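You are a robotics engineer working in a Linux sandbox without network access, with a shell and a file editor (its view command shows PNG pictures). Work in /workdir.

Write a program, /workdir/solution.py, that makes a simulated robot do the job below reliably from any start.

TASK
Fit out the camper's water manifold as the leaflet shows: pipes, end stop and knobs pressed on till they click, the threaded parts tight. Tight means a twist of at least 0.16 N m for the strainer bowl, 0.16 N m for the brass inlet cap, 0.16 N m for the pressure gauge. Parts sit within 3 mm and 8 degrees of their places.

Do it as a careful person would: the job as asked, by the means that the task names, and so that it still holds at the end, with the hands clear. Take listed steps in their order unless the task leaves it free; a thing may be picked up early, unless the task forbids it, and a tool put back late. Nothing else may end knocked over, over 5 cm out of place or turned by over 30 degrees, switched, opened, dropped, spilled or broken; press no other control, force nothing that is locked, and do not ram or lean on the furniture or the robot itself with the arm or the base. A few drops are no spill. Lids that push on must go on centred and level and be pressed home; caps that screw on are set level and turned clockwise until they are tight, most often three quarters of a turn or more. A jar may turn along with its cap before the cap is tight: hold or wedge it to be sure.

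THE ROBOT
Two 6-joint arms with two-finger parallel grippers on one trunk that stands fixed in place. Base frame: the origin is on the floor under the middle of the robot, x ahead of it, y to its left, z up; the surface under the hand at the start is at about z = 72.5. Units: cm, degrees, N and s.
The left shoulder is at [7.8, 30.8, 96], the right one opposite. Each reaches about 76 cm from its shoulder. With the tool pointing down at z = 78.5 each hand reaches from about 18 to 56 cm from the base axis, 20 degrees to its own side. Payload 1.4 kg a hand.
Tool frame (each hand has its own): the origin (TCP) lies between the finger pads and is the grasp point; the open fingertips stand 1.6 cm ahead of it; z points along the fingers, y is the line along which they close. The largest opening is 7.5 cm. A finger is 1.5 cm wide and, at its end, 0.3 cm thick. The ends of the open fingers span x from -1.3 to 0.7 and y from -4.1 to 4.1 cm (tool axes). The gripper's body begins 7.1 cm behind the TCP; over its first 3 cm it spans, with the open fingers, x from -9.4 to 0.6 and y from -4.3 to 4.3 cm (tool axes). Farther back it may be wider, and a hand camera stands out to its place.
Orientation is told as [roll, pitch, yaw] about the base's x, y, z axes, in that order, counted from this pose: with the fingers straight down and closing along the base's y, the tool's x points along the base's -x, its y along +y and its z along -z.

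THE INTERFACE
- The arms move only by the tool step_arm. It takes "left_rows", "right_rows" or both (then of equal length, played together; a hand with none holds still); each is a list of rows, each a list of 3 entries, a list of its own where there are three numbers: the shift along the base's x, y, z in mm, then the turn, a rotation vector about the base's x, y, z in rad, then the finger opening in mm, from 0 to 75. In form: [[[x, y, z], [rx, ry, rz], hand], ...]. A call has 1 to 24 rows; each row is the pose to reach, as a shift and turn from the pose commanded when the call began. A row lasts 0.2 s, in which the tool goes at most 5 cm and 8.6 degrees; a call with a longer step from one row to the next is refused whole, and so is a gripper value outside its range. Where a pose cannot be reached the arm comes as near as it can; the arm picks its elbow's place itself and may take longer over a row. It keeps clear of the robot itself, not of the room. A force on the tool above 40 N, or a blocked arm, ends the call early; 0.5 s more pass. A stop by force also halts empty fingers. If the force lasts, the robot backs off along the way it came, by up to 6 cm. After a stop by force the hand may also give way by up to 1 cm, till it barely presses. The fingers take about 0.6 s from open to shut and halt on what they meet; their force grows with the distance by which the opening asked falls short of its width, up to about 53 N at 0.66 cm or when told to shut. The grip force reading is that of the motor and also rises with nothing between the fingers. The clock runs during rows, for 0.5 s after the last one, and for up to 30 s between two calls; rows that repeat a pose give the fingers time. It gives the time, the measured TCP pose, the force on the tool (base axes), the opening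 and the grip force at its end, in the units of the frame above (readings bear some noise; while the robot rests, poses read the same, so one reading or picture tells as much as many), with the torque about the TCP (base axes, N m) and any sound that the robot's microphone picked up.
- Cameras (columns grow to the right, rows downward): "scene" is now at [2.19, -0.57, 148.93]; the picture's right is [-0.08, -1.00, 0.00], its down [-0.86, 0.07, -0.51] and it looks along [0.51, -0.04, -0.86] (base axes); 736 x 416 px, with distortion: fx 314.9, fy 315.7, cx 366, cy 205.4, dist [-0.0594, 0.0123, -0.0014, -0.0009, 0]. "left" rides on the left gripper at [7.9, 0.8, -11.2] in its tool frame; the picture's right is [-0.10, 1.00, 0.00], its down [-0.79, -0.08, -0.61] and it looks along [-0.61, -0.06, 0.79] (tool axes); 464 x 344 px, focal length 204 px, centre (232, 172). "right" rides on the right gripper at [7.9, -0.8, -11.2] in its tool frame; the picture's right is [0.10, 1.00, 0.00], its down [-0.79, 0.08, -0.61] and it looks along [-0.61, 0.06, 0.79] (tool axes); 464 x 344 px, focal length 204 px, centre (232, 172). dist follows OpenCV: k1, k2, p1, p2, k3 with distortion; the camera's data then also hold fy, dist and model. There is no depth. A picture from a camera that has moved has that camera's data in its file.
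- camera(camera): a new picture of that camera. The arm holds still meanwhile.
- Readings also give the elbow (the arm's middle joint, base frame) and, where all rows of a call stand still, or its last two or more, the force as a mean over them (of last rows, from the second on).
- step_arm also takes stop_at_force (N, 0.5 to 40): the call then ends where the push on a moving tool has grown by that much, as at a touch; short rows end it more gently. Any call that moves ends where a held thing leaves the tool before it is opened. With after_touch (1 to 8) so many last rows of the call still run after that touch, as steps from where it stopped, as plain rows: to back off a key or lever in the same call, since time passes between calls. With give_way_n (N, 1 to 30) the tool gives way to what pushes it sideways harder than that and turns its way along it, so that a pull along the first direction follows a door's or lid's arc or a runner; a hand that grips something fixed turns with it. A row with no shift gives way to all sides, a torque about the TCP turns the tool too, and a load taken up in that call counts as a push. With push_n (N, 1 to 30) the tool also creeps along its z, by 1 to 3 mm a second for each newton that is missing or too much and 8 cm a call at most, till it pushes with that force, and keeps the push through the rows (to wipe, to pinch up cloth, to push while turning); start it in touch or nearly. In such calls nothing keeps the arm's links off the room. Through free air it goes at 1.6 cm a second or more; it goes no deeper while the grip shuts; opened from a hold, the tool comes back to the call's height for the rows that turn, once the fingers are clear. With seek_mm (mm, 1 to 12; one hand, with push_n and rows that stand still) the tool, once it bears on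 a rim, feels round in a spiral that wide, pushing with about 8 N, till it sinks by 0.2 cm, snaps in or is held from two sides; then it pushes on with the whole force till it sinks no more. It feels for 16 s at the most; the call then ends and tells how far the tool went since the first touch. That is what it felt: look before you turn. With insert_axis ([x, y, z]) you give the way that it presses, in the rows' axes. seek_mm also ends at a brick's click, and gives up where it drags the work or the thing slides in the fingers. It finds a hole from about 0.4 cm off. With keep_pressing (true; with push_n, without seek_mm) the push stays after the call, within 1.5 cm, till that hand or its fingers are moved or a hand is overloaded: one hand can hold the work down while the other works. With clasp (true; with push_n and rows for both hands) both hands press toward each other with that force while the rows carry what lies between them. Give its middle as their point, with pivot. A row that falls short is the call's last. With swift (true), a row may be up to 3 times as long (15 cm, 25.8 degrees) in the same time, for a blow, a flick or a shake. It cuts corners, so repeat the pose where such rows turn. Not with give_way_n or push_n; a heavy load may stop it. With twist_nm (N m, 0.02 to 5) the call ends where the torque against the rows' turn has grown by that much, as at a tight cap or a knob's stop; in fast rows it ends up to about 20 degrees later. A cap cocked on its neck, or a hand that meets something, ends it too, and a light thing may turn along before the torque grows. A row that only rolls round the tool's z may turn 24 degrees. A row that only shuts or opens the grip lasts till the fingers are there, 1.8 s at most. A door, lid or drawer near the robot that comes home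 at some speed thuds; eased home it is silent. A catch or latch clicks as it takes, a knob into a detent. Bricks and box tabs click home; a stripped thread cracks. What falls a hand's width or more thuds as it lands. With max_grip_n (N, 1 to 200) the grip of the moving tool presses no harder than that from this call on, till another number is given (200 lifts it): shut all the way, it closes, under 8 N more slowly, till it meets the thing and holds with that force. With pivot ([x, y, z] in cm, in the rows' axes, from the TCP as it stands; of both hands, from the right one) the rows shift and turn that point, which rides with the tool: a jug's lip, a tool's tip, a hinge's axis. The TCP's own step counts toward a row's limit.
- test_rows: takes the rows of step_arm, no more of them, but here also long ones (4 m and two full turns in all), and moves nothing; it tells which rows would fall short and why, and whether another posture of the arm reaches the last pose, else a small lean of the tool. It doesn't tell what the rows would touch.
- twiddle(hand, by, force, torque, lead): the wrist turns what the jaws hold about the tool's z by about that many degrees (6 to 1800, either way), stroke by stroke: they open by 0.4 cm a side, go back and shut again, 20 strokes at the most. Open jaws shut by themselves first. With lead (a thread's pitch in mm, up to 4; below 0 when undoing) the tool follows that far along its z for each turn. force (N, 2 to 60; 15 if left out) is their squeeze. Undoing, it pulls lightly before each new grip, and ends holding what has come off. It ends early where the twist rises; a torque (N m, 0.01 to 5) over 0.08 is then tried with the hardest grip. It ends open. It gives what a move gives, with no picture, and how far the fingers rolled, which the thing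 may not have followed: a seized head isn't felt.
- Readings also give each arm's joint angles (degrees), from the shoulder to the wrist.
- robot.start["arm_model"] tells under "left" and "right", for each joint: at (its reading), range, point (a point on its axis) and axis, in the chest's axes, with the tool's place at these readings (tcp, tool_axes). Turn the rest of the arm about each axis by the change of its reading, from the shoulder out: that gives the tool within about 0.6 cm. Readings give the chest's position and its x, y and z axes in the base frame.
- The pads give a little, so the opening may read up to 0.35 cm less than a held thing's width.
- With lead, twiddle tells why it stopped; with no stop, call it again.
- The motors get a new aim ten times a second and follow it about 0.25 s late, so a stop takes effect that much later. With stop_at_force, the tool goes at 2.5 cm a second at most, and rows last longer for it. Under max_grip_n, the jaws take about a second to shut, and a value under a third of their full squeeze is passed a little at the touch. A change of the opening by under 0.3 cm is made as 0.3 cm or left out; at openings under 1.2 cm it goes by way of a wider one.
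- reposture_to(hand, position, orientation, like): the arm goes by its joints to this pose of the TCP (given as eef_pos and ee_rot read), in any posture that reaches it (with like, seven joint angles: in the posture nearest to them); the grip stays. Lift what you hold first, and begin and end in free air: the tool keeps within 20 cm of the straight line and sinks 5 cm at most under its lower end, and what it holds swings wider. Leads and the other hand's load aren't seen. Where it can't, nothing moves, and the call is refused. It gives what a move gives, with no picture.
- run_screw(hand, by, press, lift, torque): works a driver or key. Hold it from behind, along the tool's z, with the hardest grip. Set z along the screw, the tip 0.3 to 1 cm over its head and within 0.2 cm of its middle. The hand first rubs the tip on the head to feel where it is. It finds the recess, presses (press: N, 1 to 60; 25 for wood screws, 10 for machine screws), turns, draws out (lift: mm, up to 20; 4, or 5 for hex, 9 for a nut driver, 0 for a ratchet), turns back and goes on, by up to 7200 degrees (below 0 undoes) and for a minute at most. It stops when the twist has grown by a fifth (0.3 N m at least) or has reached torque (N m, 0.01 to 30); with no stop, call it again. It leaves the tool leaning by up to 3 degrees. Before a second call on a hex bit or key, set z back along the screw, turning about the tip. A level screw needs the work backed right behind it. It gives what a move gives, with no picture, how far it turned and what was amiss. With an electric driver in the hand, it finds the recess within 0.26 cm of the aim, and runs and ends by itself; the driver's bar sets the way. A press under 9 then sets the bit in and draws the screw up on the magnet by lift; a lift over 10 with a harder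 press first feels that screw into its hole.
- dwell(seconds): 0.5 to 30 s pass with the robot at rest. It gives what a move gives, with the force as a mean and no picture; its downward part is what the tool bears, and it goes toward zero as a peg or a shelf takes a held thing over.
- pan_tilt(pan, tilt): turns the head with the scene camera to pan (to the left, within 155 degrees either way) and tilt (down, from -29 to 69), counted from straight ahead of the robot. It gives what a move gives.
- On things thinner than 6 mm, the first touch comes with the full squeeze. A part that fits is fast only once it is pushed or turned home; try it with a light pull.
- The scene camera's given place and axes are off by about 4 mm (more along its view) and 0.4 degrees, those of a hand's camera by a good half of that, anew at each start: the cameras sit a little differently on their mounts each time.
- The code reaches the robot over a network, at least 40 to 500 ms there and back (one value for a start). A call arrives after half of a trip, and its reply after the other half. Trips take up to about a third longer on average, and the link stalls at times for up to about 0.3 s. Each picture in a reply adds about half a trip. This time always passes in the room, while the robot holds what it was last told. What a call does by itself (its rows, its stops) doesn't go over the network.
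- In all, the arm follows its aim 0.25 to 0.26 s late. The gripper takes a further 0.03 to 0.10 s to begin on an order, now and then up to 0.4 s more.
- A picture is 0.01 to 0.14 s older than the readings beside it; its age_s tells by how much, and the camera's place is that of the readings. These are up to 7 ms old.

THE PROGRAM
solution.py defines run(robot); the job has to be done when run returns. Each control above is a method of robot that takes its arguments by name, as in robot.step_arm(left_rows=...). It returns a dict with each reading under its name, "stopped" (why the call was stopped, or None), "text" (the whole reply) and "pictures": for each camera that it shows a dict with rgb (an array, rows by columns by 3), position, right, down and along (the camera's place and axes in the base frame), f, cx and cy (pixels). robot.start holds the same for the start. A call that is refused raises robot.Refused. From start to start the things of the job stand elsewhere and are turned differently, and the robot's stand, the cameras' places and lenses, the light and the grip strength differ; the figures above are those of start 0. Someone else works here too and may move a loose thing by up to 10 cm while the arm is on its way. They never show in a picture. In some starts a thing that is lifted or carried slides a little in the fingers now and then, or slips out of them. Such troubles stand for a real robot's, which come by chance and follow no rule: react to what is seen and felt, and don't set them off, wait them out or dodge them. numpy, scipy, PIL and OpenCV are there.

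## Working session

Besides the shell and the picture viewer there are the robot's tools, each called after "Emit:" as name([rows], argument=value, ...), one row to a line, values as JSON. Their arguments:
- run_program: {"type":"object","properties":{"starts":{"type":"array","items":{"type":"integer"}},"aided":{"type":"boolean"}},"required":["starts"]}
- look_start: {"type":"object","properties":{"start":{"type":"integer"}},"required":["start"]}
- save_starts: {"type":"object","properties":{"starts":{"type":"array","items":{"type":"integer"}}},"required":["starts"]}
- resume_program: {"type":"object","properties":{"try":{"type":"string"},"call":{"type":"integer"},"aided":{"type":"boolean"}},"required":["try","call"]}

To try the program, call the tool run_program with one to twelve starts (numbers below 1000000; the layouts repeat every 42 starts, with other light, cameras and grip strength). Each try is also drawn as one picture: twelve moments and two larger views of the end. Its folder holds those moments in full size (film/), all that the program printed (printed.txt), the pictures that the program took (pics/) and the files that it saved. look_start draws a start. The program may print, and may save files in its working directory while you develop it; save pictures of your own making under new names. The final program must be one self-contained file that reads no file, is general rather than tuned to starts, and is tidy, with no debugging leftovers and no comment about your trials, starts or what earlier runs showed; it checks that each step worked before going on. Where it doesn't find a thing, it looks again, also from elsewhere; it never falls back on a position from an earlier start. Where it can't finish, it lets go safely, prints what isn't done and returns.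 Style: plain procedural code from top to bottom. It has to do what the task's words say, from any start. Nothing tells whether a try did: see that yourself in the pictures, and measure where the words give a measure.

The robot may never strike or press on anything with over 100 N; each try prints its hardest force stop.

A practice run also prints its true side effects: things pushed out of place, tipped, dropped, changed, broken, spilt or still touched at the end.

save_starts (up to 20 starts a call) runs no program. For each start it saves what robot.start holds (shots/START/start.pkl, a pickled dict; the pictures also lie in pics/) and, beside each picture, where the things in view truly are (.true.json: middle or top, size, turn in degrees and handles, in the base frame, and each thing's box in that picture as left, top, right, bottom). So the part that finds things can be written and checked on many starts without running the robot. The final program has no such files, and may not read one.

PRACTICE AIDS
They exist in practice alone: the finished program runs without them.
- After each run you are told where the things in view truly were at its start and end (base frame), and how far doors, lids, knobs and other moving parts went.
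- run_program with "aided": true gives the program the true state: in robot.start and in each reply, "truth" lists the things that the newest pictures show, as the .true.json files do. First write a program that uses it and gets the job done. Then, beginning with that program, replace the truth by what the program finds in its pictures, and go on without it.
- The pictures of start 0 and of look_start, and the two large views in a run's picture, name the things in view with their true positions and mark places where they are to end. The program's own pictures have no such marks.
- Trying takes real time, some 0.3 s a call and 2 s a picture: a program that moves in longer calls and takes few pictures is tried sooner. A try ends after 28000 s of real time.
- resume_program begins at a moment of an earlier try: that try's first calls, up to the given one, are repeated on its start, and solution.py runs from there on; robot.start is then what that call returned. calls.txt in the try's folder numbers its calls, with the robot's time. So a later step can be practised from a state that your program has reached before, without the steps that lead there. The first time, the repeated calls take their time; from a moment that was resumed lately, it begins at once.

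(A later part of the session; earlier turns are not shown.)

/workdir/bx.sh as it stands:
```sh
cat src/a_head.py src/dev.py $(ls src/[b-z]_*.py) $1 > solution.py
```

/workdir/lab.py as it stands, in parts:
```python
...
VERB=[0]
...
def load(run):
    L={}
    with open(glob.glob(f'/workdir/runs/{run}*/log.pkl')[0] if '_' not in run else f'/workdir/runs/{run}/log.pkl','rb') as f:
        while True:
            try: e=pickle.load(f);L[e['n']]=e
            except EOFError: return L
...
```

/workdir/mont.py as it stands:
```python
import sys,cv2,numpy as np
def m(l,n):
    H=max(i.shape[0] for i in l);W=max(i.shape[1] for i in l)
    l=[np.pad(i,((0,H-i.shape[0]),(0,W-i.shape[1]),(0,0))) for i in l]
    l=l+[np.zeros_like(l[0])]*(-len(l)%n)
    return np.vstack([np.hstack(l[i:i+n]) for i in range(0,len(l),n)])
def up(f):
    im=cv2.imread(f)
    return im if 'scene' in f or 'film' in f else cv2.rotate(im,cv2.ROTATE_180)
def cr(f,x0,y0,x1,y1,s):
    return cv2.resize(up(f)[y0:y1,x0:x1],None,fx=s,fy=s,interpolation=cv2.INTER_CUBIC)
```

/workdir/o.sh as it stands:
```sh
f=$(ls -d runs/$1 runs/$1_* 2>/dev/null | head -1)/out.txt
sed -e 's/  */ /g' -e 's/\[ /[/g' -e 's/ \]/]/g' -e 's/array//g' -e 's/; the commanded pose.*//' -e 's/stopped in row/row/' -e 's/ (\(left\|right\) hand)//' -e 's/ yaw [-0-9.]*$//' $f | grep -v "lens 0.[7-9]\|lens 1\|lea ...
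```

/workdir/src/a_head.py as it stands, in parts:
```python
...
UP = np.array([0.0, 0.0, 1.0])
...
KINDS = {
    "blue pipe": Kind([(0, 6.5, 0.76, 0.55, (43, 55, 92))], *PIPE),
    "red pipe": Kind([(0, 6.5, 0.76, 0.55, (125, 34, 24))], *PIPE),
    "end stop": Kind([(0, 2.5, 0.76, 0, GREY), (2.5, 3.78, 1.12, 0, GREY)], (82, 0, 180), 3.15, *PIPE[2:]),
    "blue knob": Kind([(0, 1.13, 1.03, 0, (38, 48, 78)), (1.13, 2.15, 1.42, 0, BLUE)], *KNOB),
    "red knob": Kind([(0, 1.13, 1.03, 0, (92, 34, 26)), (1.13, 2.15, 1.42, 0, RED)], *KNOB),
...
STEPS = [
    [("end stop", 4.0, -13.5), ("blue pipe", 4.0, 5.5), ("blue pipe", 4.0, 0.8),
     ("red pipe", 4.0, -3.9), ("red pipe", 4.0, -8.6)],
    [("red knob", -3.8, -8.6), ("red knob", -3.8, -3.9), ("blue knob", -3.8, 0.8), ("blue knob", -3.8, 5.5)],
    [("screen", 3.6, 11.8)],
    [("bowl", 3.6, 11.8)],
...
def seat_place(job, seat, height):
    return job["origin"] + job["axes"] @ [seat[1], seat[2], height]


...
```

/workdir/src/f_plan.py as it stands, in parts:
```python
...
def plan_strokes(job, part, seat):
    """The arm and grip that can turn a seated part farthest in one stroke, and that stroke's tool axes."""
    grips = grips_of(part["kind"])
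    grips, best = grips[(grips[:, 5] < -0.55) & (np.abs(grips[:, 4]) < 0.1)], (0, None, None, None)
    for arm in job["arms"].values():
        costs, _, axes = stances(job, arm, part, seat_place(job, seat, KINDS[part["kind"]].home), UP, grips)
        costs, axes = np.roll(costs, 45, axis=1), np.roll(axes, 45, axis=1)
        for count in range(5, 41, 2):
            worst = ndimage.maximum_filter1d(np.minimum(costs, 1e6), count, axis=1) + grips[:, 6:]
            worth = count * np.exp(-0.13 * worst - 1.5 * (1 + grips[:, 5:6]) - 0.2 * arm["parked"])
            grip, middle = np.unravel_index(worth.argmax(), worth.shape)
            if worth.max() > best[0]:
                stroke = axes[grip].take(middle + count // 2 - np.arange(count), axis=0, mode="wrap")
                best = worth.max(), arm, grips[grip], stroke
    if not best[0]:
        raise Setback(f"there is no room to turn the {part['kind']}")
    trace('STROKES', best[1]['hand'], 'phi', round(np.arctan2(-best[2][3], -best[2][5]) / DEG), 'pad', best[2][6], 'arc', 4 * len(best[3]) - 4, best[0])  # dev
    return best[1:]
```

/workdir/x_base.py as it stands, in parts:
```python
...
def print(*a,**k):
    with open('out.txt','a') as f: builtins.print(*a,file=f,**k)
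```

```bash
cd /workdir && cat src/d_find.py
```

```text
# ---------------------------------------------------------------- finding things by their colours and shapes

def likeness(image, colour):
    """How much each pixel is like a colour, from 0 to 1, with much slack for shading."""
    tones, own = [np.log(np.maximum(values, 0) + 15.0) @ OPPONENT.T for values in (image, colour)]
    slack = [0.6, 0.045, 0.09] if colour == WOOD else np.hypot([0.45, 0.05, 0.1], own * [0, 0.4, 0.4])
    return np.exp(-0.5 * (((tones - own) / slack) ** 2).sum(-1)).astype(np.float32)


def on_map(layer, places):
    """The values of one of the table's maps at a two-dimensional array of places."""
    return sample(layer.astype(np.float32), 2 * (places - MAP[0, 0])[..., 1::-1])


def bare(job, view, pixels, without=None):
    """Which of these pixels should show wood, as far as is known."""
    drums, blocks = surroundings(job, without)
    colour = cast(view, pixels.reshape(-1, 2), np.vstack([drums, view["load"]]), blocks + view["blocks"])[1]
    inside = (np.abs(pixels - view["centre"]) < view["centre"] - 2).all(-1)
    return (colour == WOOD).all(1).reshape(inside.shape) & inside & (
        on_map(job["table"], on_level(view, pixels, TABLE)) > 0.5)


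def balance(view, pixels):
    """Scales the picture's colours so that these pixels, most of them wood, have the colour of wood."""
    colours = sample(view["image"], pixels.reshape(-1, 1, 2))[:, 0] if len(pixels) else np.zeros((0, 3))
    colours = colours[colours[:, 0] > 1.25 * colours[:, 2]]
    if len(colours) > 20:
        view["image"] *= WOOD / np.median(colours, axis=0)


def best_placing(view, marks, xs, ys, yaws):
    """The place and turn on the table at which marks, each a picture and points, gather most, and their mean."""
    places = np.array([[x, y, TABLE] for x in xs for y in ys])
    scores = np.array([sum(sample(image, project(view, places[:, None] + points @ turn(UP * yaw).T)).mean(1)
                           for image, points in marks) for yaw in yaws]) / len(marks)
    which, where = np.unravel_index(scores.argmax(), scores.shape)
    return places[where], turn(UP * yaws[which]), scores.max()


def find_panel(job, view):
    """Finds the panel in a picture from the head, and corrects the camera's height and lean by it."""
    origin, axes, _ = best_placing(view, ring_marks(view, np.zeros(3), np.eye(3), 2), np.arange(30, 80, 0.7),
                                   np.arange(-40, 40, 0.7), DEG * np.arange(-40, 41, 4))
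    freedom = np.diag([2, 2, 0.5, 0.4 * DEG, 0.4 * DEG, 5 * DEG])
    rough = with_panel_moved(job, np.r_[origin - job["origin"], turn_vector(axes @ job["axes"].T)])
    amounts, _, share, _ = fit_panel(rough, view, freedom, (3, 2, 2, 1.5))
    motion = freedom @ amounts
    trace('panel', share, origin + motion[:3], (turn_vector(axes) + motion[3:]) / DEG)  # dev
    if share < 0.45:
        return False
    origin, axes = origin + LEVEL * motion[:3], turn(UP * motion[3:]) @ axes
    lean = turn(-LEVEL * motion[3:])
    view["at"], view["axes"] = origin + lean @ (view["at"] - origin - UP * motion[:3]), lean @ view["axes"]
    change = np.r_[origin - job["origin"], turn_vector(axes @ job["axes"].T)]
    if norm(change * [1, 1, 0, 0, 0, PLATE[1]]) > 0.5:
        move_panel(job, change)
        job["drift"] = 0.3
    return True


def find_table(view):
    """The map of the table top."""
    wood = sample(likeness(view["image"], WOOD), project(view, MAP)) > 0.4
    labels = ndimage.label(ndimage.binary_opening(wood, iterations=2))[0]
    cells = np.argwhere(labels == 1 + np.bincount(labels.ravel())[1:].argmax())[:, ::-1].astype(np.int32)
    return cv2.fillConvexPoly(np.zeros(wood.shape, np.uint8), cv2.convexHull(cells), 1)


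def find_leaflet(job, view):
    """The corners of the leaflet, whose white sheet begins along a line behind the panel."""
    paper, wood = [cv2.GaussianBlur(likeness(view["image"], colour), None, 0.8) for colour in (PAPER, WOOD)]
    line = np.linspace(LEAFLET[0], LEAFLET[1], 16)
    sides = np.vstack(np.linspace(LEAFLET[:2], LEAFLET[2:4], 12)[1:4])
    inward = np.vstack([np.tile([0.5, 0, 0], (16, 1)), sides * [0, -0.04, 0]])
    marks = [(paper, np.vstack([line, sides]) + inward), (wood, np.vstack([line, sides]) - inward)]
    origin, axes, score = best_placing(view, marks, job["origin"][0] + np.arange(10, 36, 0.5),
                                       job["origin"][1] + np.arange(-20, 20, 0.7), DEG * np.arange(-24, 25, 1.5))
    trace('leaflet', score, origin - job['origin'], turn_vector(axes)[2] / DEG)  # dev
    return origin + (LEAFLET * [1, 1.02, 1] - [0.2, 0, 0]) @ axes.T


def floor_under(job, spot):
    """The height of the level top under a spot: the parts board's or the table's."""
    on_board = (np.abs((spot - job["board"][0]) @ job["board"][1]) < BOARD)[:2].all()
    return TABLE + BOARD[2] * on_board


def ways_to_rest(job, kind, view, pixel, floor):
    """Each way in which a part may rest with its middle on this pixel's ray: foot, axis and the top it is on."""
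    for axis in resting_axes(KINDS[kind].tilts, 20):
        level, depth = floor, 0
        if kind.endswith("pipe") and axis[2] > 0.9:
            level, depth = TABLE + BOARD[2], 1.4
        rise = extent(kind, -axis[2]) + axis[2] * length_of(kind) / 2
        middle = on_level(view, pixel, level - depth + rise)
        if not depth or floor_under(job, middle) > TABLE:
            yield middle - axis * length_of(kind) / 2, axis, level


def match_parts(job, view, pixel, kinds, without=None):
    """Slides drawings of resting parts over the picture round a pixel. Returns each kind's best, with its score."""
    distance = norm(on_level(view, pixel, TABLE + 1.5) - view["at"])
    close = dict(view, axes=swing(view["axes"][:, 2], rays(view, pixel)) @ view["axes"], f=5 * distance, centre=0)
    grid = np.moveaxis(np.mgrid[-32.0:33, -32:33][::-1], 0, -1)
    pixels = project(view, view["at"] + 30 * rays(close, grid))
    image = cv2.GaussianBlur(sample(view["image"], pixels), None, 0.6)
    clear = np.float32(ndimage.binary_erosion(bare(job, view, pixels, without), border_value=1))
    wood = likeness(image, WOOD)
    floor = floor_under(job, middle_of(without) if without else on_level(view, pixel, TABLE + BOARD[2] + 0.5))
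    found = []
    for kind in kinds:
        drums = np.vstack([part_drums(kind, 0 * UP, axis) for axis in (UP, -UP)])
        paints = {tuple(paint) for paint in np.vstack([drums[:, 8:11], BORE_SHADE * drums[drums[:, 7] > 0, 8:11]])}
        fits = {paint: likeness(image, paint) for paint in paints}
        fits = {paint: clear * like / (like + 2 * wood + 0.03) for paint, like in fits.items()}
        odd = clear * np.clip(1 - 2.5 * wood, 0, 1) * (0.3 + 0.7 * np.max(list(fits.values()), axis=0))
        best = {"kind": kind, "score": 0, "state": "loose"}
        for foot, axis, level in ways_to_rest(job, kind, view, pixel, floor) if np.sum(odd > 0.75) > 30 else ():
            colour = cast(close, grid[11:-11, 11:-11].reshape(-1, 2), part_drums(kind, foot, axis),
                          [(np.array([[0, 0, 1, -level]]), WOOD)])[1].reshape(43, 43, 3)
            masks = {paint: np.float32((colour == paint).all(2)) for paint in fits}
            whole = sum(masks.values())
            if STEEL in masks and axis @ close["axes"][:, 2] < -0.3:  # steel seen at a slant mirrors the table
                del masks[STEEL]
            hits = sum(cv2.matchTemplate(fits[paint], mask, cv2.TM_CCORR) for paint, mask in masks.items())
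            area = cv2.matchTemplate(0.2 + 0.8 * clear, sum(masks.values()), cv2.TM_CCORR)
            spill = cv2.matchTemplate(odd, cv2.dilate(whole, np.ones((9, 9))) - whole, cv2.TM_CCORR)
            _, score, _, shift = cv2.minMaxLoc(hits / (area + spill + 10))
            score -= 0.07 * (abs(axis[2] - np.cos(KINDS[kind].tilts[0] * DEG)) > 0.01)
            if score > best["score"]:
                half = axis * length_of(kind) / 2
                middle = on_level(close, np.subtract(shift, 11), (foot + half)[2])
                best.update(score=score, axis=axis, foot=middle - half)
        found.append(best)
    return found


def odd_cells(job, view):
    """The map's cells where something unknown hides the wood."""
    pixels = project(view, MAP)
    wood = likeness(cv2.GaussianBlur(view["image"], None, 0.7), WOOD)
    return (sample(wood, pixels) < 0.25) & ndimage.binary_erosion(bare(job, view, pixels))


def missing_kinds(job):
    kinds = [seat[0] for step in STEPS for seat in step]
    for part in job["parts"]:
        kinds.remove(part["kind"])
    return kinds


def find_parts(job, view):
    """Adds those of the missing parts that show in the picture, the best matches first."""
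    nearby = np.abs(MAP[..., 1] - job["origin"][1]) < 53
    heap = cv2.GaussianBlur(np.float32(odd_cells(job, view) & nearby), None, 1.5)
    found = []
    while heap.max() > 0.35 and len(found) < 500:
        spot = MAP[np.unravel_index(heap.argmax(), heap.shape)]
        heap[norm(MAP - spot) < 2.8] = 0
        found += match_parts(job, view, project(view, spot), set(missing_kinds(job)))
    FOUND[:] = found  # dev
    taken = []
    for part in sorted(found, key=lambda part: -part["score"]):
        if part["score"] > 0.33 and part["kind"] in missing_kinds(job):
            way = middle_of(part) - view["at"]
            if all(angle_between(way, other) * norm(way) > size for other, size in taken):
                taken.append((way, radius_of(part["kind"]) + 1))
                job["parts"].append(part)


def find_board(job, view):
    """The origin and axes of the parts board, whose wood is lighter and more yellow than the table's."""
    tones = np.log((np.maximum(view["image"], 0) + 15) / np.add(WOOD, 15)) @ OPPONENT.T
    light = np.float32(np.clip(tones @ [2, 0, 4], 0, 1) * (likeness(view["image"], WOOD) > 0.05))
    rim = np.array([[x, y, 1] for x in np.linspace(-1, 1, 9) for y in np.linspace(-1, 1, 7) if 1 in (abs(x), abs(y))])
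    origin, yaw = job["origin"], 0
    for spread, step in ((np.array([22, 50, 90 * DEG]), 1.3), (np.array([2, 2, 12 * DEG]), 0.2)):
        inward = np.array([1, 1, 0]) * max(step, 0.35)
        marks = [(light, rim * (BOARD - inward)), (1 - light, rim * (BOARD + inward))]
        ranges = [middle + np.arange(-half, half, size)
                  for middle, half, size in zip((*origin[:2], yaw), spread, (step, step, step / 8))]
        origin, axes, _ = best_placing(view, marks, *ranges)
        yaw = turn_vector(axes)[2]
    return origin, axes


def find_clutter(job, view):
    """Posts that stand for the larger unknown things on the table."""
    cells = ndimage.binary_opening(ndimage.binary_closing(odd_cells(job, view)), iterations=3)
    spots = np.unique(np.round(MAP[cells & (norm(MAP - job["origin"]) < 70)] / 4), axis=0) * 4
    return np.reshape([post(x, y, TABLE, TABLE + 8, 2.5, DARK) for x, y, _ in spots], (-1, 15))


def take_picture(job, camera):
    reply = job["robot"].camera(camera=camera)
    trace_picture(job, camera, reply)  # dev
    return reply["pictures"][camera]


def look(job, arm):
    """A new picture from a hand, with the camera placed by the panel where that shows, and the colours balanced."""
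    picture = take_picture(job, arm["hand"])
    anchored = locate_hand(job, arm, picture)
    view = hand_view(job, arm, picture)
    if not anchored and len(panel_edges(job, view)[0]) > 200:
        job["drift"] = 0.5 * arm["known"]
        anchored = locate_hand(job, arm, picture, roughly=True) and locate_hand(job, arm, picture)
        view = hand_view(job, arm, picture)
    pixels = np.moveaxis(np.mgrid[0:2:0.06, 0:2:0.06], 0, -1) * view["centre"]
    balance(view, pixels[bare(job, view, pixels)])
    return dict(view, anchored=anchored)


def sight_part(job, view, part):
    """Finds a loose part again in a hand's picture, close to where it was taken to be.

    Its distance follows from the table's height and, in a flat view, from its seeming size.
    """
    best = part
    for _ in range(2):
        best = match_parts(job, view, project(view, middle_of(best)), [part["kind"]], part)[0]
        if best["score"] < 0.2:
            break
    if best["score"] < 0.33:
        raise Setback(f"the {part['kind']} is not where it was seen")
    line = unit(middle_of(best) - view["at"])
    depth = np.r_[line / max(-line[2], 0.3) * (0.1 if view["anchored"] else 0.2), 0, 0, 0]
    freedom = np.c_[np.diag([0.2, 0.2, 0.05, 0.02, 0.02, 0.2]), depth]
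    foot, axis, share = fit_part(job, view, part, best["foot"], best["axis"], freedom, (6, 5, 3, 2))
    tr(job, 'sight', part, foot, axis, best['score'], share, view['anchored'])  # dev
    if share < 0.25:
        raise Setback(f"what was taken for the {part['kind']} has another outline")
    part.update(foot=LEVEL * foot + UP * best["foot"], axis=axis, seen=(foot, depth))
```

```bash
cd /workdir && export OMP_NUM_THREADS=1 && sed -i 's/axis=1) + grips\[:, 6:\]/axis=1) + grips[:, 6:7]/' src/f_plan.py && cat > t18.py <<'E'
from lab import *
VERB[0]=1
for s in (1,4,27,37,3,8):
    L=load(f'020_start{s}');e=L[max(L)];job=e['job']
    part=[p for p in job['parts'] if p['kind']=='bowl'][0]
    print(s,part['state'],part.get('seat'))
    for seat in [STEPS[3][0]]+STEPS[4]:
        p=[p for p in job['parts'] if p['kind']==seat[0]][0]
        p.update(seat=seat,state='seated',foot=seat_place(job,seat,KINDS[seat[0]].home),axis=UP)
        t=time.time();plan_strokes(job,p,seat)
E
python t18.py; sh o.sh 020_start8 | grep -n -A45 "PLAN ('screen" | cut -c1-200 | head -70
```

```text
1 seated ('bowl', 3.6, 11.8)
STROKES left phi 28 pad 0.0 arc 120 21.94731678329852
STROKES right phi 8 pad 0.0 arc 152 26.514365261864608
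STROKES left phi 12 pad 0.0 arc 152 34.05707884154571
4 seated ('bowl', 3.6, 11.8)
STROKES left phi 24 pad 0.0 arc 128 24.182951104399706
STROKES right phi 12 pad 0.0 arc 152 26.130568470812044
STROKES left phi 12 pad 0.0 arc 152 33.9840970469366
27 seated ('bowl', 3.6, 11.8)
STROKES left phi 24 pad 0.0 arc 136 26.996718740596688
STROKES right phi 4 pad 0.0 arc 152 26.90699123728727
STROKES left phi 8 pad 0.0 arc 152 33.69806785912137
37 seated ('bowl', 3.6, 11.8)
STROKES left phi 36 pad 0.0 arc 96 15.918819379294485
STROKES right phi 4 pad 0.0 arc 152 26.974463707244176
STROKES left phi 12 pad 0.0 arc 152 33.60004494065109
3 seated ('bowl', 3.6, 11.8)
STROKES left phi 16 pad 0.0 arc 152 33.52305296515108
STROKES right phi 4 pad 0.0 arc 152 26.676906841137384
STROKES left phi 12 pad 0.0 arc 152 33.90936069429342
8 seated ('bowl', 3.6, 11.8)
STROKES left phi 32 pad 0.0 arc 104 16.18832389682015
STROKES right phi 4 pad 0.0 arc 152 26.930091440791625
STROKES left phi 12 pad 0.0 arc 152 33.96175807980495
95:[327] PLAN ('screen', 3.6, 11.8) left phi 52 y 0.0 pad 0.56 pick 5.82 total 9.65 from [67.46 2.93] to None
96-[330] sight screen ax [1.8 -2.5] 0.81 0.78 True | err [-0.2 -1.1 -0.8] tilt 0 72.5
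97:[330] PLAN ('screen', 3.6, 11.8) left phi 56 y 0.0 pad 2.14 pick 7.37 total 11.5 from [67.33 2.87] to None
98-[333] sight screen ax [1.2 -1.7] 0.8 0.76 True | err [-0.2 -1.2 -0.7] tilt 0 72.5
99-[337] locate left 0.5 20 drift [-0.01 0. 0.]
100-[337] low screen ax [1.3 -1.2] 0.48 by [2.37 -4.55 -0.07] 0.0 | err [2.2 -5.6 -0.7] tilt 0 72.5
101-[343] load screen ax [-0.2 -0.2] 0.96 slid [1.48 0.02 -1.75] | err [3.1 -1.2 0.1] tilt 2 79.2
102-[346] load screen ax [-0.3 0.2] 0.96 slid [1.41 0.02 -1.67] | err [3.4 -0.8 -0.9] tilt 2 78.7
103-[361] NOT entered [-1.09 0.43 -1.31]
104-[362] pull [-0.31 0.06 0.22]
105-[363] load screen ax [1. -0.] 0.78 slid [1.31 -0.08 -1.23] | err [3.8 -0.6 -0.6] tilt 2 78.3
106-[378] NOT entered [-1.64 0.24 -1.79]
107-[379] pull [-0.27 0.07 0.32]
108-[380] load screen ax [0.6 -0.1] 0.82 slid [1.27 -0.11 -1.17] | err [3.3 -1.6 -1.1] tilt 3 78.4
109-[395] NOT entered [-2.13 1.19 -2.4]
110-[396] pull [-0.3 0.08 0.29]
111-[397] load screen ax [1.1 -0.5] 0.77 slid [1.25 -0.13 -1.17] | err [2.6 -0.4 -0.7] tilt 5 78.3
112-[397] SETBACK the screen would not go onto its seat
113-[400] load screen ax [-2.1 2.1] 0.81 slid [0.4 -0.05 -0.46] | err [-0. -1. 0.5] tilt 5 73.4
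114:[406] PLAN ('screen', 3.6, 11.8) left phi 24 y 0.0 pad 0.33 pick 0.82 total 2.01 from [39.09 -10.08] to None
115-[410] sight screen ax [-0.5 0.6] 0.69 0.61 True | err [-1. -0.2 -1.3] tilt 0 72.5
116-[413] low screen ax [-0.5 0.9] 0.56 by [0.12 0.24 1.19] 0.0 | err [-0.9 0.1 -0.1] tilt 0 72.5
117-[420] load screen ax [-0.1 0.3] 0.67 slid [0.84 -0.04 -1.52] | err [0.5 -0. -0.4] tilt 1 79.4
118-[423] load screen ax [-1. 0.5] 0.69 slid [0.4 -0.05 -1.56] | err [0.6 0.3 0.2] tilt 1 78.9
119-[427] entered 3 [0.37 -0.33 -13.38]
120-[428] pressed 2.5 0 [0.19 -0.28 -0.18] [2.6, -1.9, 1.7]
121-[432] SITS screen ax [2.3 -1.2] 0.59 [-2.51 0.79 -0.23] | err [-1.1 1. -0.6] tilt 0 76.7
122-[432] PLAN ('bowl', 3.6, 11.8) left phi 24 y 0.0 pad 0.0 pick 0.44 total 1.43 from [39.26 33.94] to None
123-[435] locate left 0.59 33 drift [-0. 0. -0.]
124-[435] sight bowl ax [-1.5 -0.4] 0.82 0.85 False | err [1.1 2.7 -0.4] tilt 0 72.5
125-[438] locate left 0.41 15 drift [0. 0. 0.]
126-[438] low bowl ax [-0.7 -0.4] 0.83 by [-0.09 -0.25 0.63] 0.0 | err [1.3 2.4 0.2] tilt 0 72.5
127-[445] load bowl ax [0.5 0.] 0.71 slid [-0.3 0.19 -0.07] | err [-1.1 1.2 0.2] tilt 1 83.3
128-[448] load bowl ax [0.5 -0.5] 0.83 slid [-0.12 0.24 -0.18] | err [-0.5 1.3 0.9] tilt 1 80.6
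129-[451] pull [0.2 -0.1 1.43]
130-[452] load bowl ax [-0.7 0.7] 0.82 slid [-0.11 0.16 -0.25] | err [-1. 1.4 0.1] tilt 1 78.8
131-[467] NOT entered [0.6 0.21 -0.83]
132-[469] pull [0.03 0.15 -0.03]
133-[472] SITS bowl ax [-2. 1.3] 0.96 [1.26 -0.83 5.43] | err [0.4 0.1 -1.1] tilt 0 77.3
```

```bash
cd /workdir && sh bx.sh && python -c "import ast;ast.parse(open('solution.py').read())"
```

```text
(no output)
```

Emit:
run_program(starts=[1,4,27,37,3,8,5,10,17,22], aided=true)

```text
start 1: the program ran to its end; ended at 2052 s after 708 calls; force stops 0; side effects: none; picture: runs/021_start1/film.png
truly, at the start (base frame, cm): blue pipe middle [44.6, -21.1, 76.3], turned -123.0 degrees; blue valve knob middle [40.0, 27.8, 73.6], turned 172.0 degrees; blue pipe middle [49.1, -24.0, 76.3], turned -123.0 degrees; blue valve knob middle [34.5, 31.9, 73.6], turned -108.0 degrees; red pipe middle [41.0, -26.6, 76.3], turned -123.0 degrees; red pipe middle [45.5, -29.5, 76.3], turned -123.0 degrees; red valve knob middle [50.9, 38.0, 73.6], turned -120.0 degrees; end stop middle [66.8, -9.7, 73.5], turned -130.0 degrees; strainer bowl middle [38.3, 18.7, 74.7], turned -133.0 degrees; brass inlet cap middle [61.7, -21.2, 73.2], turned -159.0 degrees; pressure gauge middle [41.6, -7.1, 74.2], turned -78.0 degrees; pump head middle [42.5, -60.0, 75.0], turned -90.0 degrees; parts board middle [47.3, -26.8, 73.5], turned -123.0 degrees; manifold panel middle [54.4, 3.0, 75.4], turned -90.0 degrees; furred valve plate middle [54.5, -61.0, 73.1], turned -90.0 degrees
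truly, at the end (base frame, cm): strainer screen middle [57.7, 14.9, 78.5], turned 120.0 degrees; blue pipe middle [58.1, 8.6, 79.4], turned -91.0 degrees; blue valve knob middle [50.2, 4.0, 78.4], turned 125.0 degrees; blue pipe middle [58.0, 3.9, 79.4], turned -90.0 degrees; blue valve knob middle [50.3, 8.7, 78.4], turned -165.0 degrees; red pipe middle [57.9, -5.5, 79.4], turned -102.0 degrees; red valve knob middle [50.2, -0.7, 78.4], turned -96.0 degrees; red pipe middle [58.0, -0.8, 79.4], turned -96.0 degrees; red valve knob middle [50.1, -5.4, 78.4], turned -167.0 degrees; end stop middle [57.9, -10.4, 78.0], turned -115.0 degrees; strainer bowl middle [57.8, 14.9, 78.9], turned -124.0 degrees; brass inlet cap middle [50.0, 15.0, 77.5], turned -109.0 degrees; pressure gauge middle [50.1, -10.8, 79.2], turned -53.0 degrees; pump head middle [42.5, -60.0, 75.0], turned -90.0 degrees

start 4: the program ran to its end; ended at 2279 s after 747 calls; force stops 0; side effects: none; picture: runs/021_start4/film.png
truly, at the start (base frame, cm): strainer screen middle [37.7, 22.9, 74.3], turned -116.0 degrees; blue pipe middle [41.3, -23.1, 76.3], turned -96.0 degrees; blue valve knob middle [54.4, 27.5, 73.6], turned -70.0 degrees; blue pipe middle [46.7, -23.7, 76.3], turned -96.0 degrees; blue valve knob middle [55.9, 42.0, 73.6], turned 85.0 degrees; red pipe middle [40.6, -29.7, 76.3], turned -96.0 degrees; red valve knob middle [42.9, 9.2, 73.6], turned -10.0 degrees; red pipe middle [46.0, -30.3, 76.3], turned -96.0 degrees; red valve knob middle [43.2, 40.9, 73.6], turned -62.0 degrees; end stop middle [68.7, -3.6, 73.5], turned 67.0 degrees; strainer bowl middle [36.6, 13.3, 74.7], turned -88.0 degrees; brass inlet cap middle [33.3, 6.6, 73.2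], turned -160.0 degrees; pressure gauge middle [39.3, 0.4, 74.2], turned -152.0 degrees; parts board middle [46.3, -27.0, 73.5], turned -96.0 degrees; manifold panel middle [54.4, 3.0, 75.4], turned -90.0 degrees
truly, at the end (base frame, cm): strainer screen middle [58.0, 14.7, 78.5], turned -135.0 degrees; blue pipe middle [58.3, 8.4, 79.4], turned -61.0 degrees; blue valve knob middle [50.4, 3.8, 78.4], turned -115.0 degrees; blue pipe middle [58.2, 3.7, 79.4], turned -73.0 degrees; blue valve knob middle [50.5, 8.5, 78.4], turned -13.0 degrees; red pipe middle [58.2, -5.7, 79.4], turned -71.0 degrees; red valve knob middle [50.4, -5.6, 78.4], turned -28.0 degrees; red pipe middle [58.2, -1.0, 79.4], turned -75.0 degrees; red valve knob middle [50.4, -0.9, 78.4], turned -129.0 degrees; end stop middle [58.1, -10.6, 78.0], turned -170.0 degrees; strainer bowl middle [57.9, 14.7, 78.9], turned -64.0 degrees; brass inlet cap middle [50.1, 14.8, 77.5], turned -118.0 degrees; pressure gauge middle [50.3, -11.0, 79.2], turned -148.0 degrees; pump head middle [42.5, -60.0, 75.0], turned -90.0 degrees
Looking things over again, since the fingers did not get hold of the end stop.
Looking things over again, since the blue knob is not where it was seen.

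start 27: the program ran to its end; ended at 1543 s after 531 calls; force stops 0; side effects: none; picture: runs/021_start27/film.png
truly, at the start (base frame, cm): strainer screen middle [34.8, 32.7, 74.3], turned -129.0 degrees; blue pipe middle [34.4, -29.6, 76.3], turned -77.0 degrees; blue valve knob middle [44.0, 20.6, 73.6], turned 99.0 degrees; blue pipe middle [39.7, -28.3, 76.3], turned -77.0 degrees; blue valve knob middle [32.0, 26.1, 73.6], turned 149.0 degrees; red pipe middle [36.0, -36.0, 76.3], turned -77.0 degrees; red valve knob middle [62.8, 14.6, 73.6], turned 151.0 degrees; red pipe middle [41.2, -34.7, 76.3], turned -77.0 degrees; red valve knob middle [46.8, 29.9, 73.6], turned -146.0 degrees; end stop middle [47.9, -23.5, 73.6], turned 159.0 degrees; strainer bowl middle [35.7, 18.5, 74.7], turned -152.0 degrees; brass inlet cap middle [32.1, -11.9, 73.2], turned -27.0 degrees; pressure gauge middle [56.2, -39.4, 74.2], turned 123.0 degrees; parts board middle [40.5, -31.5, 73.5], turned -77.0 degrees; manifold panel middle [49.3, -2.0, 75.4], turned -90.0 degrees; pump head middle [37.5, -65.0, 75.0], turned -90.0 degrees
truly, at the end (base frame, cm): strainer screen middle [53.0, 9.3, 78.5], turned -159.0 degrees; blue pipe middle [52.9, -1.7, 79.4], turned -46.0 degrees; blue valve knob middle [45.1, -1.3, 78.4], turned 60.0 degrees; blue pipe middle [53.2, 3.0, 79.4], turned -43.0 degrees; blue valve knob middle [45.4, 3.4, 78.4], turned 106.0 degrees; red pipe middle [52.5, -11.0, 79.4], turned -46.0 degrees; red valve knob middle [44.9, -6.0, 78.4], turned 122.0 degrees; red pipe middle [52.7, -6.4, 79.4], turned -41.0 degrees; red valve knob middle [44.7, -10.7, 78.4], turned 163.0 degrees; end stop middle [52.2, -15.9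, 78.0], turned -58.0 degrees; strainer bowl middle [53.1, 9.3, 78.9], turned -148.0 degrees; brass inlet cap middle [32.1, -11.9, 73.2], turned -27.0 degrees; pressure gauge middle [65.2, -39.6, 74.3], turned 54.0 degrees; pump head middle [37.5, -65.0, 75.0], turned -90.0 degrees; parts board middle [40.1, -31.6, 73.5], turned -76.0 degrees; furred valve plate middle [49.5, -66.0, 73.1], turned -90.0 degrees
Looking things over again, since the gauge is not where it was seen.
Looking things over again, since what was taken for the gauge has another outline.
Looking things over again, since the gauge is not where it was seen.
Looking things over again, since what was taken for the gauge has another outline.
Looking things over again, since the gauge is not where it was seen.
Looking things over again, since the gauge is not where it was seen.
Not done: the gauge.
Not done: the cap.

start 37: the program ran to its end; ended at 1755 s after 601 calls; force stops 0; side effects: none; picture: runs/021_start37/film.png
truly, at the start (base frame, cm): strainer screen middle [54.5, 33.2, 74.3], turned -33.0 degrees; blue pipe middle [40.3, -33.8, 76.3], turned -76.0 degrees; blue valve knob middle [56.4, 15.6, 73.6], turned -95.0 degrees; blue pipe middle [45.6, -32.5, 76.3], turned -76.0 degrees; blue valve knob middle [36.5, 15.3, 73.6], turned -56.0 degrees; red pipe middle [41.9, -40.2, 76.3], turned -76.0 degrees; red valve knob middle [43.9, 16.6, 73.6], turned 32.0 degrees; red pipe middle [47.1, -38.9, 76.3], turned -76.0 degrees; red valve knob middle [51.6, 25.5, 73.6], turned -66.0 degrees; strainer bowl middle [37.5, 5.8, 74.7], turned 133.0 degrees; brass inlet cap middle [34.2, -3.9, 73.2], turned 77.0 degrees; pressure gauge middle [35.9, -42.9, 74.6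], turned 115.0 degrees; parts board middle [46.4, -35.7, 73.5], turned -76.0 degrees; manifold panel middle [54.3, -7.0, 75.4], turned -90.0 degrees
truly, at the end (base frame, cm): strainer screen middle [58.0, 5.0, 78.5], turned -63.0 degrees; blue pipe middle [58.0, -6.0, 79.4], turned -45.0 degrees; blue valve knob middle [50.4, -1.1, 78.4], turned -132.0 degrees; blue pipe middle [58.2, -1.3, 79.4], turned -38.0 degrees; blue valve knob middle [50.2, -5.8, 78.4], turned -69.0 degrees; red pipe middle [57.8, -15.4, 79.4], turned -49.0 degrees; red valve knob middle [50.0, -15.2, 78.4], turned -4.0 degrees; red pipe middle [57.9, -10.7, 79.4], turned -41.0 degrees; red valve knob middle [50.1, -10.5, 78.4], turned -108.0 degrees; end stop middle [57.7, -20.3, 78.0], turned -70.0 degrees; strainer bowl middle [57.9, 5.0, 78.9], turned 155.0 degrees; brass inlet cap middle [34.2, -3.9, 73.2], turned 77.0 degrees; pressure gauge middle [35.9, -42.9, 74.6], turned 115.0 degrees; pump head middle [42.5, -70.0, 75.0], turned -90.0 degrees; parts board middle [46.2, -35.6, 73.5], turned -76.0 degrees
Looking things over again, since the gauge would not come to lie so that it can be fitted.
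Looking things over again, since what was taken for the gauge has another outline.
Looking things over again, since what was taken for the gauge has another outline.
Looking things over again, since the gauge would not come to lie so that it can be fitted.
Looking things over again, since what was taken for the gauge has another outline.
Looking things over again, since what was taken for the gauge has another outline.
Not done: the gauge.
Not done: the cap.

start 3: the program ran to its end; ended at 1662 s after 546 calls; force stops 0; side effects: none; picture: runs/021_start3/film.png
truly, at the start (base frame, cm): strainer screen middle [64.1, 24.2, 74.3], turned -42.0 degrees; blue pipe middle [40.8, -23.7, 76.3], turned -75.0 degrees; blue valve knob middle [36.4, 25.6, 73.6], turned -80.0 degrees; blue pipe middle [46.0, -22.2, 76.3], turned -75.0 degrees; blue valve knob middle [30.9, 30.1, 73.6], turned -90.0 degrees; red pipe middle [42.5, -30.0, 76.3], turned -75.0 degrees; red valve knob middle [57.6, 29.4, 73.6], turned -117.0 degrees; red pipe middle [47.8, -28.6, 76.3], turned -75.0 degrees; red valve knob middle [47.2, 30.4, 73.6], turned -80.0 degrees; end stop middle [61.3, 9.3, 73.5], turned -92.0 degrees; strainer bowl middle [34.9, 16.9, 74.7], turned 144.0 degrees; brass inlet cap middle [35.0, 0.6, 73.2], turned 101.0 degrees; pressure gauge middle [36.7, -28.3, 74.1], turned 28.0 degrees; manifold panel middle [49.4, 3.0, 75.4], turned -90.0 degrees; parts board middle [46.9, -25.4, 73.5], turned -75.0 degrees
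truly, at the end (base frame, cm): strainer screen middle [53.4, 14.7, 78.5], turned -56.0 degrees; blue pipe middle [53.6, 8.5, 79.4], turned -49.0 degrees; blue valve knob middle [45.7, 3.9, 78.4], turned -129.0 degrees; blue pipe middle [53.5, 3.8, 79.4], turned -57.0 degrees; blue valve knob middle [45.8, 8.6, 78.4], turned -147.0 degrees; red pipe middle [53.4, -5.6, 79.4], turned -46.0 degrees; red valve knob middle [45.7, -0.8, 78.4], turned -169.0 degrees; red pipe middle [53.5, -0.9, 79.4], turned -44.0 degrees; red valve knob middle [45.6, -5.5, 78.4], turned -123.0 degrees; end stop middle [53.3, -10.5, 78.0], turned 148.0 degrees; strainer bowl middle [53.3, 14.8, 78.9], turned 176.0 degrees; brass inlet cap middle [35.0, 0.6, 73.2], turned 101.0 degrees; pressure gauge middle [36.7, -28.3, 74.1], turned 28.0 degrees; pump head middle [37.5, -60.0, 75.0], turned -90.0 degrees; furred valve plate middle [49.5, -61.0, 73.1], turned -90.0 degrees
Looking things over again, since what was taken for the gauge has another outline.
Looking things over again, since what was taken for the gauge has another outline.
Looking things over again, since what was taken for the gauge has another outline.
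Looking things over again, since what was taken for the gauge has another outline.
Looking things over again, since what was taken for the gauge has another outline.
Looking things over again, since the gauge would not come to lie so that it can be fitted.
Not done: the gauge.
Not done: the cap.

start 8: the program ran to its end; ended at 2001 s after 749 calls; force stops 0; side effects: none; picture: runs/021_start8/film.png
truly, at the start (base frame, cm): strainer screen middle [67.4, 2.9, 74.3], turned -111.0 degrees; blue pipe middle [40.3, -27.0, 76.3], turned -93.0 degrees; blue pipe middle [45.7, -27.3, 76.3], turned -93.0 degrees; blue valve knob middle [57.8, 31.0, 73.6], turned 28.0 degrees; red pipe middle [40.0, -33.6, 76.3], turned -93.0 degrees; red valve knob middle [37.2, 21.7, 73.6], turned -125.0 degrees; red pipe middle [45.3, -33.9, 76.3], turned -93.0 degrees; red valve knob middle [46.9, 33.0, 73.6], turned -43.0 degrees; end stop middle [66.2, -16.5, 73.5], turned -156.0 degrees; strainer bowl middle [39.1, 33.7, 74.7], turned -70.0 degrees; brass inlet cap middle [40.5, 7.2, 73.2], turned -57.0 degrees; pressure gauge middle [69.1, -32.3, 74.2], turned 73.0 degrees; manifold panel middle [54.3, -2.0, 75.4], turned -90.0 degrees; pump head middle [42.5, -65.0, 75.0], turned -90.0 degrees; parts board middle [45.5, -30.6, 73.5], turned -93.0 degrees
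truly, at the end (base frame, cm): strainer screen middle [58.0, 9.6, 78.5], turned -93.0 degrees; blue pipe middle [58.2, 3.3, 79.4], turned -66.0 degrees; blue valve knob middle [50.4, 3.7, 78.4], turned 92.0 degrees; blue pipe middle [57.9, -1.4, 79.4], turned -73.0 degrees; blue valve knob middle [50.1, -1.0, 78.4], turned -30.0 degrees; red pipe middle [57.4, -10.8, 79.4], turned -68.0 degrees; red valve knob middle [49.6, -10.3, 78.4], turned -172.0 degrees; red pipe middle [57.7, -6.1, 79.4], turned -50.0 degrees; red valve knob middle [49.9, -5.6, 78.4], turned -105.0 degrees; end stop middle [57.2, -15.7, 78.0], turned 164.0 degrees; strainer bowl middle [58.1, 9.6, 78.9], turned -95.0 degrees; brass inlet cap middle [50.3, 10.1, 77.5], turned -35.0 degrees; pressure gauge middle [49.3, -15.7, 79.2], turned 121.0 degrees; pump head middle [42.5, -65.0, 75.0], turned -90.0 degrees

start 5: the program ran to its end; ended at 1978 s after 694 calls; force stops 0; side effects: none; picture: runs/021_start5/film.png
truly, at the start (base frame, cm): strainer screen middle [28.1, 23.7, 74.3], turned 121.0 degrees; blue pipe middle [48.7, -15.8, 76.3], turned -95.0 degrees; blue valve knob middle [42.1, 30.5, 73.6], turned -107.0 degrees; blue pipe middle [54.1, -16.3, 76.3], turned -95.0 degrees; blue valve knob middle [34.4, 38.2, 73.6], turned -68.0 degrees; red pipe middle [48.1, -22.3, 76.3], turned -95.0 degrees; red valve knob middle [34.6, 28.3, 73.6], turned 139.0 degrees; red pipe middle [53.4, -22.8, 76.3], turned -95.0 degrees; red valve knob middle [32.6, 46.4, 73.6], turned -19.0 degrees; end stop middle [60.6, -3.9, 73.5], turned 14.0 degrees; strainer bowl middle [46.7, 42.1, 74.7], turned -33.0 degrees; brass inlet cap middle [33.1, 17.6, 73.2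], turned 45.0 degrees; pressure gauge middle [37.1, -9.8, 74.2], turned -57.0 degrees; pump head middle [37.5, -55.0, 75.0], turned -90.0 degrees; manifold panel middle [49.4, 8.0, 75.4], turned -90.0 degrees; furred valve plate middle [49.5, -56.0, 73.1], turned -90.0 degrees
truly, at the end (base frame, cm): strainer screen middle [53.8, 19.6, 78.5], turned 120.0 degrees; blue pipe middle [53.9, 13.3, 79.4], turned -75.0 degrees; blue valve knob middle [45.9, 9.0, 78.4], turned -166.0 degrees; blue pipe middle [53.7, 8.6, 79.4], turned -75.0 degrees; blue valve knob middle [46.2, 13.7, 78.4], turned -143.0 degrees; red pipe middle [53.3, -0.8, 79.4], turned -79.0 degrees; red valve knob middle [45.7, 4.3, 78.4], turned 82.0 degrees; red pipe middle [53.5, 3.9, 79.4], turned -73.0 degrees; red valve knob middle [45.5, -0.4, 78.4], turned -91.0 degrees; end stop middle [53.0, -5.7, 78.0], turned -160.0 degrees; strainer bowl middle [53.9, 19.6, 78.9], turned -38.0 degrees; brass inlet cap middle [46.1, 20.0, 77.5], turned 96.0 degrees; pressure gauge middle [45.2, -5.8, 79.2], turned -41.0 degrees; pump head middle [37.5, -55.0, 75.0], turned -90.0 degrees; furred valve plate middle [49.5, -56.0, 73.1], turned -90.0 degrees; pump motor middle [48.5, -72.0, 78.8], turned -90.0 degrees

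start 10: the program ran to its end; ended at 2019 s after 756 calls; force stops 0; side effects: none; picture: runs/021_start10/film.png
truly, at the start (base frame, cm): strainer screen middle [49.2, 21.9, 74.3], turned 70.0 degrees; blue pipe middle [48.0, -32.9, 76.3], turned -85.0 degrees; blue valve knob middle [37.2, 18.2, 73.6], turned -79.0 degrees; blue valve knob middle [43.4, 19.1, 73.6], turned -127.0 degrees; red pipe middle [48.5, -39.5, 76.3], turned -85.0 degrees; red valve knob middle [58.4, 19.7, 73.6], turned -97.0 degrees; red pipe middle [53.9, -39.0, 76.3], turned -85.0 degrees; red valve knob middle [59.6, 25.0, 73.6], turned -116.0 degrees; end stop middle [67.1, -23.4, 73.6], turned -33.0 degrees; strainer bowl middle [38.6, 8.9, 74.7], turned 55.0 degrees; brass inlet cap middle [35.6, -35.3, 73.2], turned 22.0 degrees; pressure gauge middle [49.0, -47.1, 74.2], turned -130.0 degrees; manifold panel middle [54.3, -7.0, 75.4], turned -90.0 degrees; parts board middle [53.6, -35.7, 73.5], turned -85.0 degrees
truly, at the end (base frame, cm): strainer screen middle [57.5, 4.5, 78.5], turned 53.0 degrees; blue pipe middle [57.5, -1.8, 79.4], turned -55.0 degrees; blue valve knob middle [49.7, -1.3, 78.4], turned -107.0 degrees; blue pipe middle [57.3, -6.5, 79.4], turned -60.0 degrees; blue valve knob middle [49.5, -6.0, 78.4], turned -156.0 degrees; red pipe middle [56.7, -15.9, 79.4], turned -60.0 degrees; red valve knob middle [49.2, -10.7, 78.4], turned -132.0 degrees; red pipe middle [57.0, -11.2, 79.4], turned -59.0 degrees; red valve knob middle [48.9, -15.4, 78.4], turned -156.0 degrees; end stop middle [56.5, -20.7, 78.0], turned 138.0 degrees; strainer bowl middle [57.5, 4.5, 78.9], turned 70.0 degrees; brass inlet cap middle [49.7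, 5.0, 77.5], turned 74.0 degrees; pressure gauge middle [48.6, -20.8, 79.2], turned -71.0 degrees; pump head middle [42.5, -70.0, 75.0], turned -90.0 degrees

start 17: the program ran to its end; ended at 3321 s after 1006 calls; force stops 0; side effects: none; picture: runs/021_start17/film.png
truly, at the start (base frame, cm): strainer screen middle [50.3, 26.6, 74.3], turned -1.0 degrees; blue pipe middle [51.8, -27.8, 76.3], turned -125.0 degrees; blue valve knob middle [30.3, 19.2, 73.6], turned -119.0 degrees; blue pipe middle [56.2, -30.9, 76.3], turned -125.0 degrees; blue valve knob middle [33.3, 29.0, 73.6], turned 178.0 degrees; red pipe middle [48.0, -33.2, 76.3], turned -125.0 degrees; red valve knob middle [37.5, 15.0, 73.6], turned -124.0 degrees; red pipe middle [52.4, -36.3, 76.3], turned -125.0 degrees; red valve knob middle [49.5, 37.8, 73.6], turned -107.0 degrees; end stop middle [63.1, -10.6, 73.5], turned 128.0 degrees; strainer bowl middle [30.1, 1.7, 74.7], turned -162.0 degrees; brass inlet cap middle [37.0, 0.0, 73.2], turned 51.0 degrees; pressure gauge middle [26.9, -33.5, 74.2], turned -47.0 degrees; pump head middle [37.5, -65.0, 75.0], turned -90.0 degrees; manifold panel middle [49.3, -2.0, 75.4], turned -90.0 degrees; furred valve plate middle [49.5, -66.0, 73.1], turned -90.0 degrees
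truly, at the end (base frame, cm): strainer screen middle [53.0, 9.8, 78.5], turned -19.0 degrees; blue pipe middle [53.4, 3.5, 79.4], turned -87.0 degrees; blue valve knob middle [45.5, -1.1, 78.4], turned -148.0 degrees; blue pipe middle [53.3, -1.2, 79.4], turned -93.0 degrees; blue valve knob middle [45.6, 3.6, 78.4], turned 127.0 degrees; red pipe middle [53.2, -10.6, 79.4], turned -92.0 degrees; red valve knob middle [45.4, -10.5, 78.4], turned -154.0 degrees; red pipe middle [53.3, -5.9, 79.4], turned -84.0 degrees; red valve knob middle [45.5, -5.8, 78.4], turned -167.0 degrees; end stop middle [53.2, -15.5, 78.0], turned -166.0 degrees; strainer bowl middle [53.1, 9.8, 78.9], turned -128.0 degrees; brass inlet cap middle [45.3, 9.9, 77.5], turned 74.0 degrees; pressure gauge middle [45.3, -15.9, 79.2], turned 29.0 degrees; pump head middle [37.5, -65.0, 75.0], turned -90.0 degrees; furred valve plate middle [49.5, -66.0, 73.1], turned -90.0 degrees
Looking things over again, since what was taken for the end stop has another outline.
Looking things over again, since the fingers did not get hold of the end stop.
Looking things over again, since the end stop is not where it was seen.
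Looking things over again, since the cap would not come to lie so that it can be fitted.
Looking things over again, since the cap would not come to lie so that it can be fitted.
Looking things over again, since the cap would not come to lie so that it can be fitted.
Looking things over again, since the left arm was stopped: stopped in row 7 (left hand): the held thing left the tool; the commanded pose is now the measured one.
Looking things over again, since the cap would not come to lie so that it can be fitted.

start 22: the program ran to its end; ended at 583 s after 183 calls; force stops 3, the hardest at 42 N; side effects: wm pipe0 is still touched; picture: runs/021_start22/film.png
truly, at the start (base frame, cm): strainer screen middle [31.1, 39.8, 74.3], turned -57.0 degrees; blue pipe middle [33.7, -22.1, 76.3], turned -80.0 degrees; blue valve knob middle [41.3, 30.6, 73.6], turned -113.0 degrees; blue pipe middle [39.0, -21.2, 76.3], turned -80.0 degrees; blue valve knob middle [47.6, 26.0, 73.6], turned 143.0 degrees; red pipe middle [34.8, -28.6, 76.3], turned -80.0 degrees; red valve knob middle [33.6, 15.9, 73.6], turned -65.0 degrees; red pipe middle [40.1, -27.7, 76.3], turned -80.0 degrees; red valve knob middle [51.9, 38.5, 73.6], turned 19.0 degrees; end stop middle [63.4, 0.0, 73.5], turned 173.0 degrees; strainer bowl middle [35.0, 32.7, 74.7], turned -7.0 degrees; brass inlet cap middle [31.5, -37.5, 73.2], turned -175.0 degrees; pressure gauge middle [64.4, -16.5, 74.2], turned -140.0 degrees; parts board middle [39.5, -24.5, 73.5], turned -80.0 degrees; manifold panel middle [49.4, 3.0, 75.4], turned -90.0 degrees
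truly, at the end (base frame, cm): strainer screen middle [31.1, 39.8, 74.3], turned -57.0 degrees; blue pipe middle [36.8, -2.0, 74.5], turned -49.0 degrees; blue valve knob middle [41.3, 30.6, 73.6], turned -113.0 degrees; blue pipe middle [38.9, -21.1, 76.3], turned -81.0 degrees; red pipe middle [34.7, -28.5, 76.3], turned -81.0 degrees; red valve knob middle [33.6, 15.9, 73.6], turned -65.0 degrees; red pipe middle [40.0, -27.6, 76.3], turned -81.0 degrees; red valve knob middle [51.9, 38.5, 73.6], turned 19.0 degrees; end stop middle [54.5, -11.3, 78.0], turned 167.0 degrees; strainer bowl middle [35.0, 32.7, 74.7], turned -7.0 degrees; brass inlet cap middle [31.5, -37.5, 73.2], turned -175.0 degrees; pressure gauge middle [64.4, -16.5, 74.2], turned -140.0 degrees; manifold panel middle [50.2, 2.1, 75.4], turned -89.0 degrees; parts board middle [39.5, -24.4, 73.5], turned -81.0 degrees; pump head middle [37.5, -60.0, 75.0], turned -90.0 degrees; leaflet middle [79.8, 4.2, 85.8], turned -88.0 degrees
Looking things over again, since the end stop is not where it was seen.
Looking things over again, since the blue pipe would not go onto its seat.
Looking things over again, since the left arm was stopped: stopped in row 2 (left hand): the force on the tool passed its limit at 42 N (the readings are from after the stop); the commanded pose is now the measured one.
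Looking things over again, since the left arm was stopped: stopped in row 13 (left hand): the arm was blocked (hand on something outside); the commanded pose is now the measured one.
Looking things over again, since the left arm was stopped: stopped in row 17 (left hand): the force on the tool passed its limit at 40 N (the readings are from after the stop); the commanded pose is now the measured one.
Looking things over again, since the left arm was stopped: stopped in row 15 (left hand): the arm was blocked (hand on something outside); the commanded pose is now the measured one.
Looking things over again, since the left arm was stopped: stopped in row 11 (left hand): the arm was blocked (hand on something outside); the commanded pose is now the measured one.
The hands are not clear, since the left arm was stopped: stopped in row 9 (left hand): the force on the tool passed its limit at 41 N (the readings are from after the stop); the commanded pose is now the measured one.
Not done: the blue pipe.
Not done: the blue pipe.
Not done: the red pipe.
Not done: the red pipe.
Not done: the red knob.
Not done: the red knob.
Not done: the blue knob.
Not done: the blue knob.
Not done: the screen.
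Not done: the bowl.
Not done: the gauge.
Not done: the cap.
```

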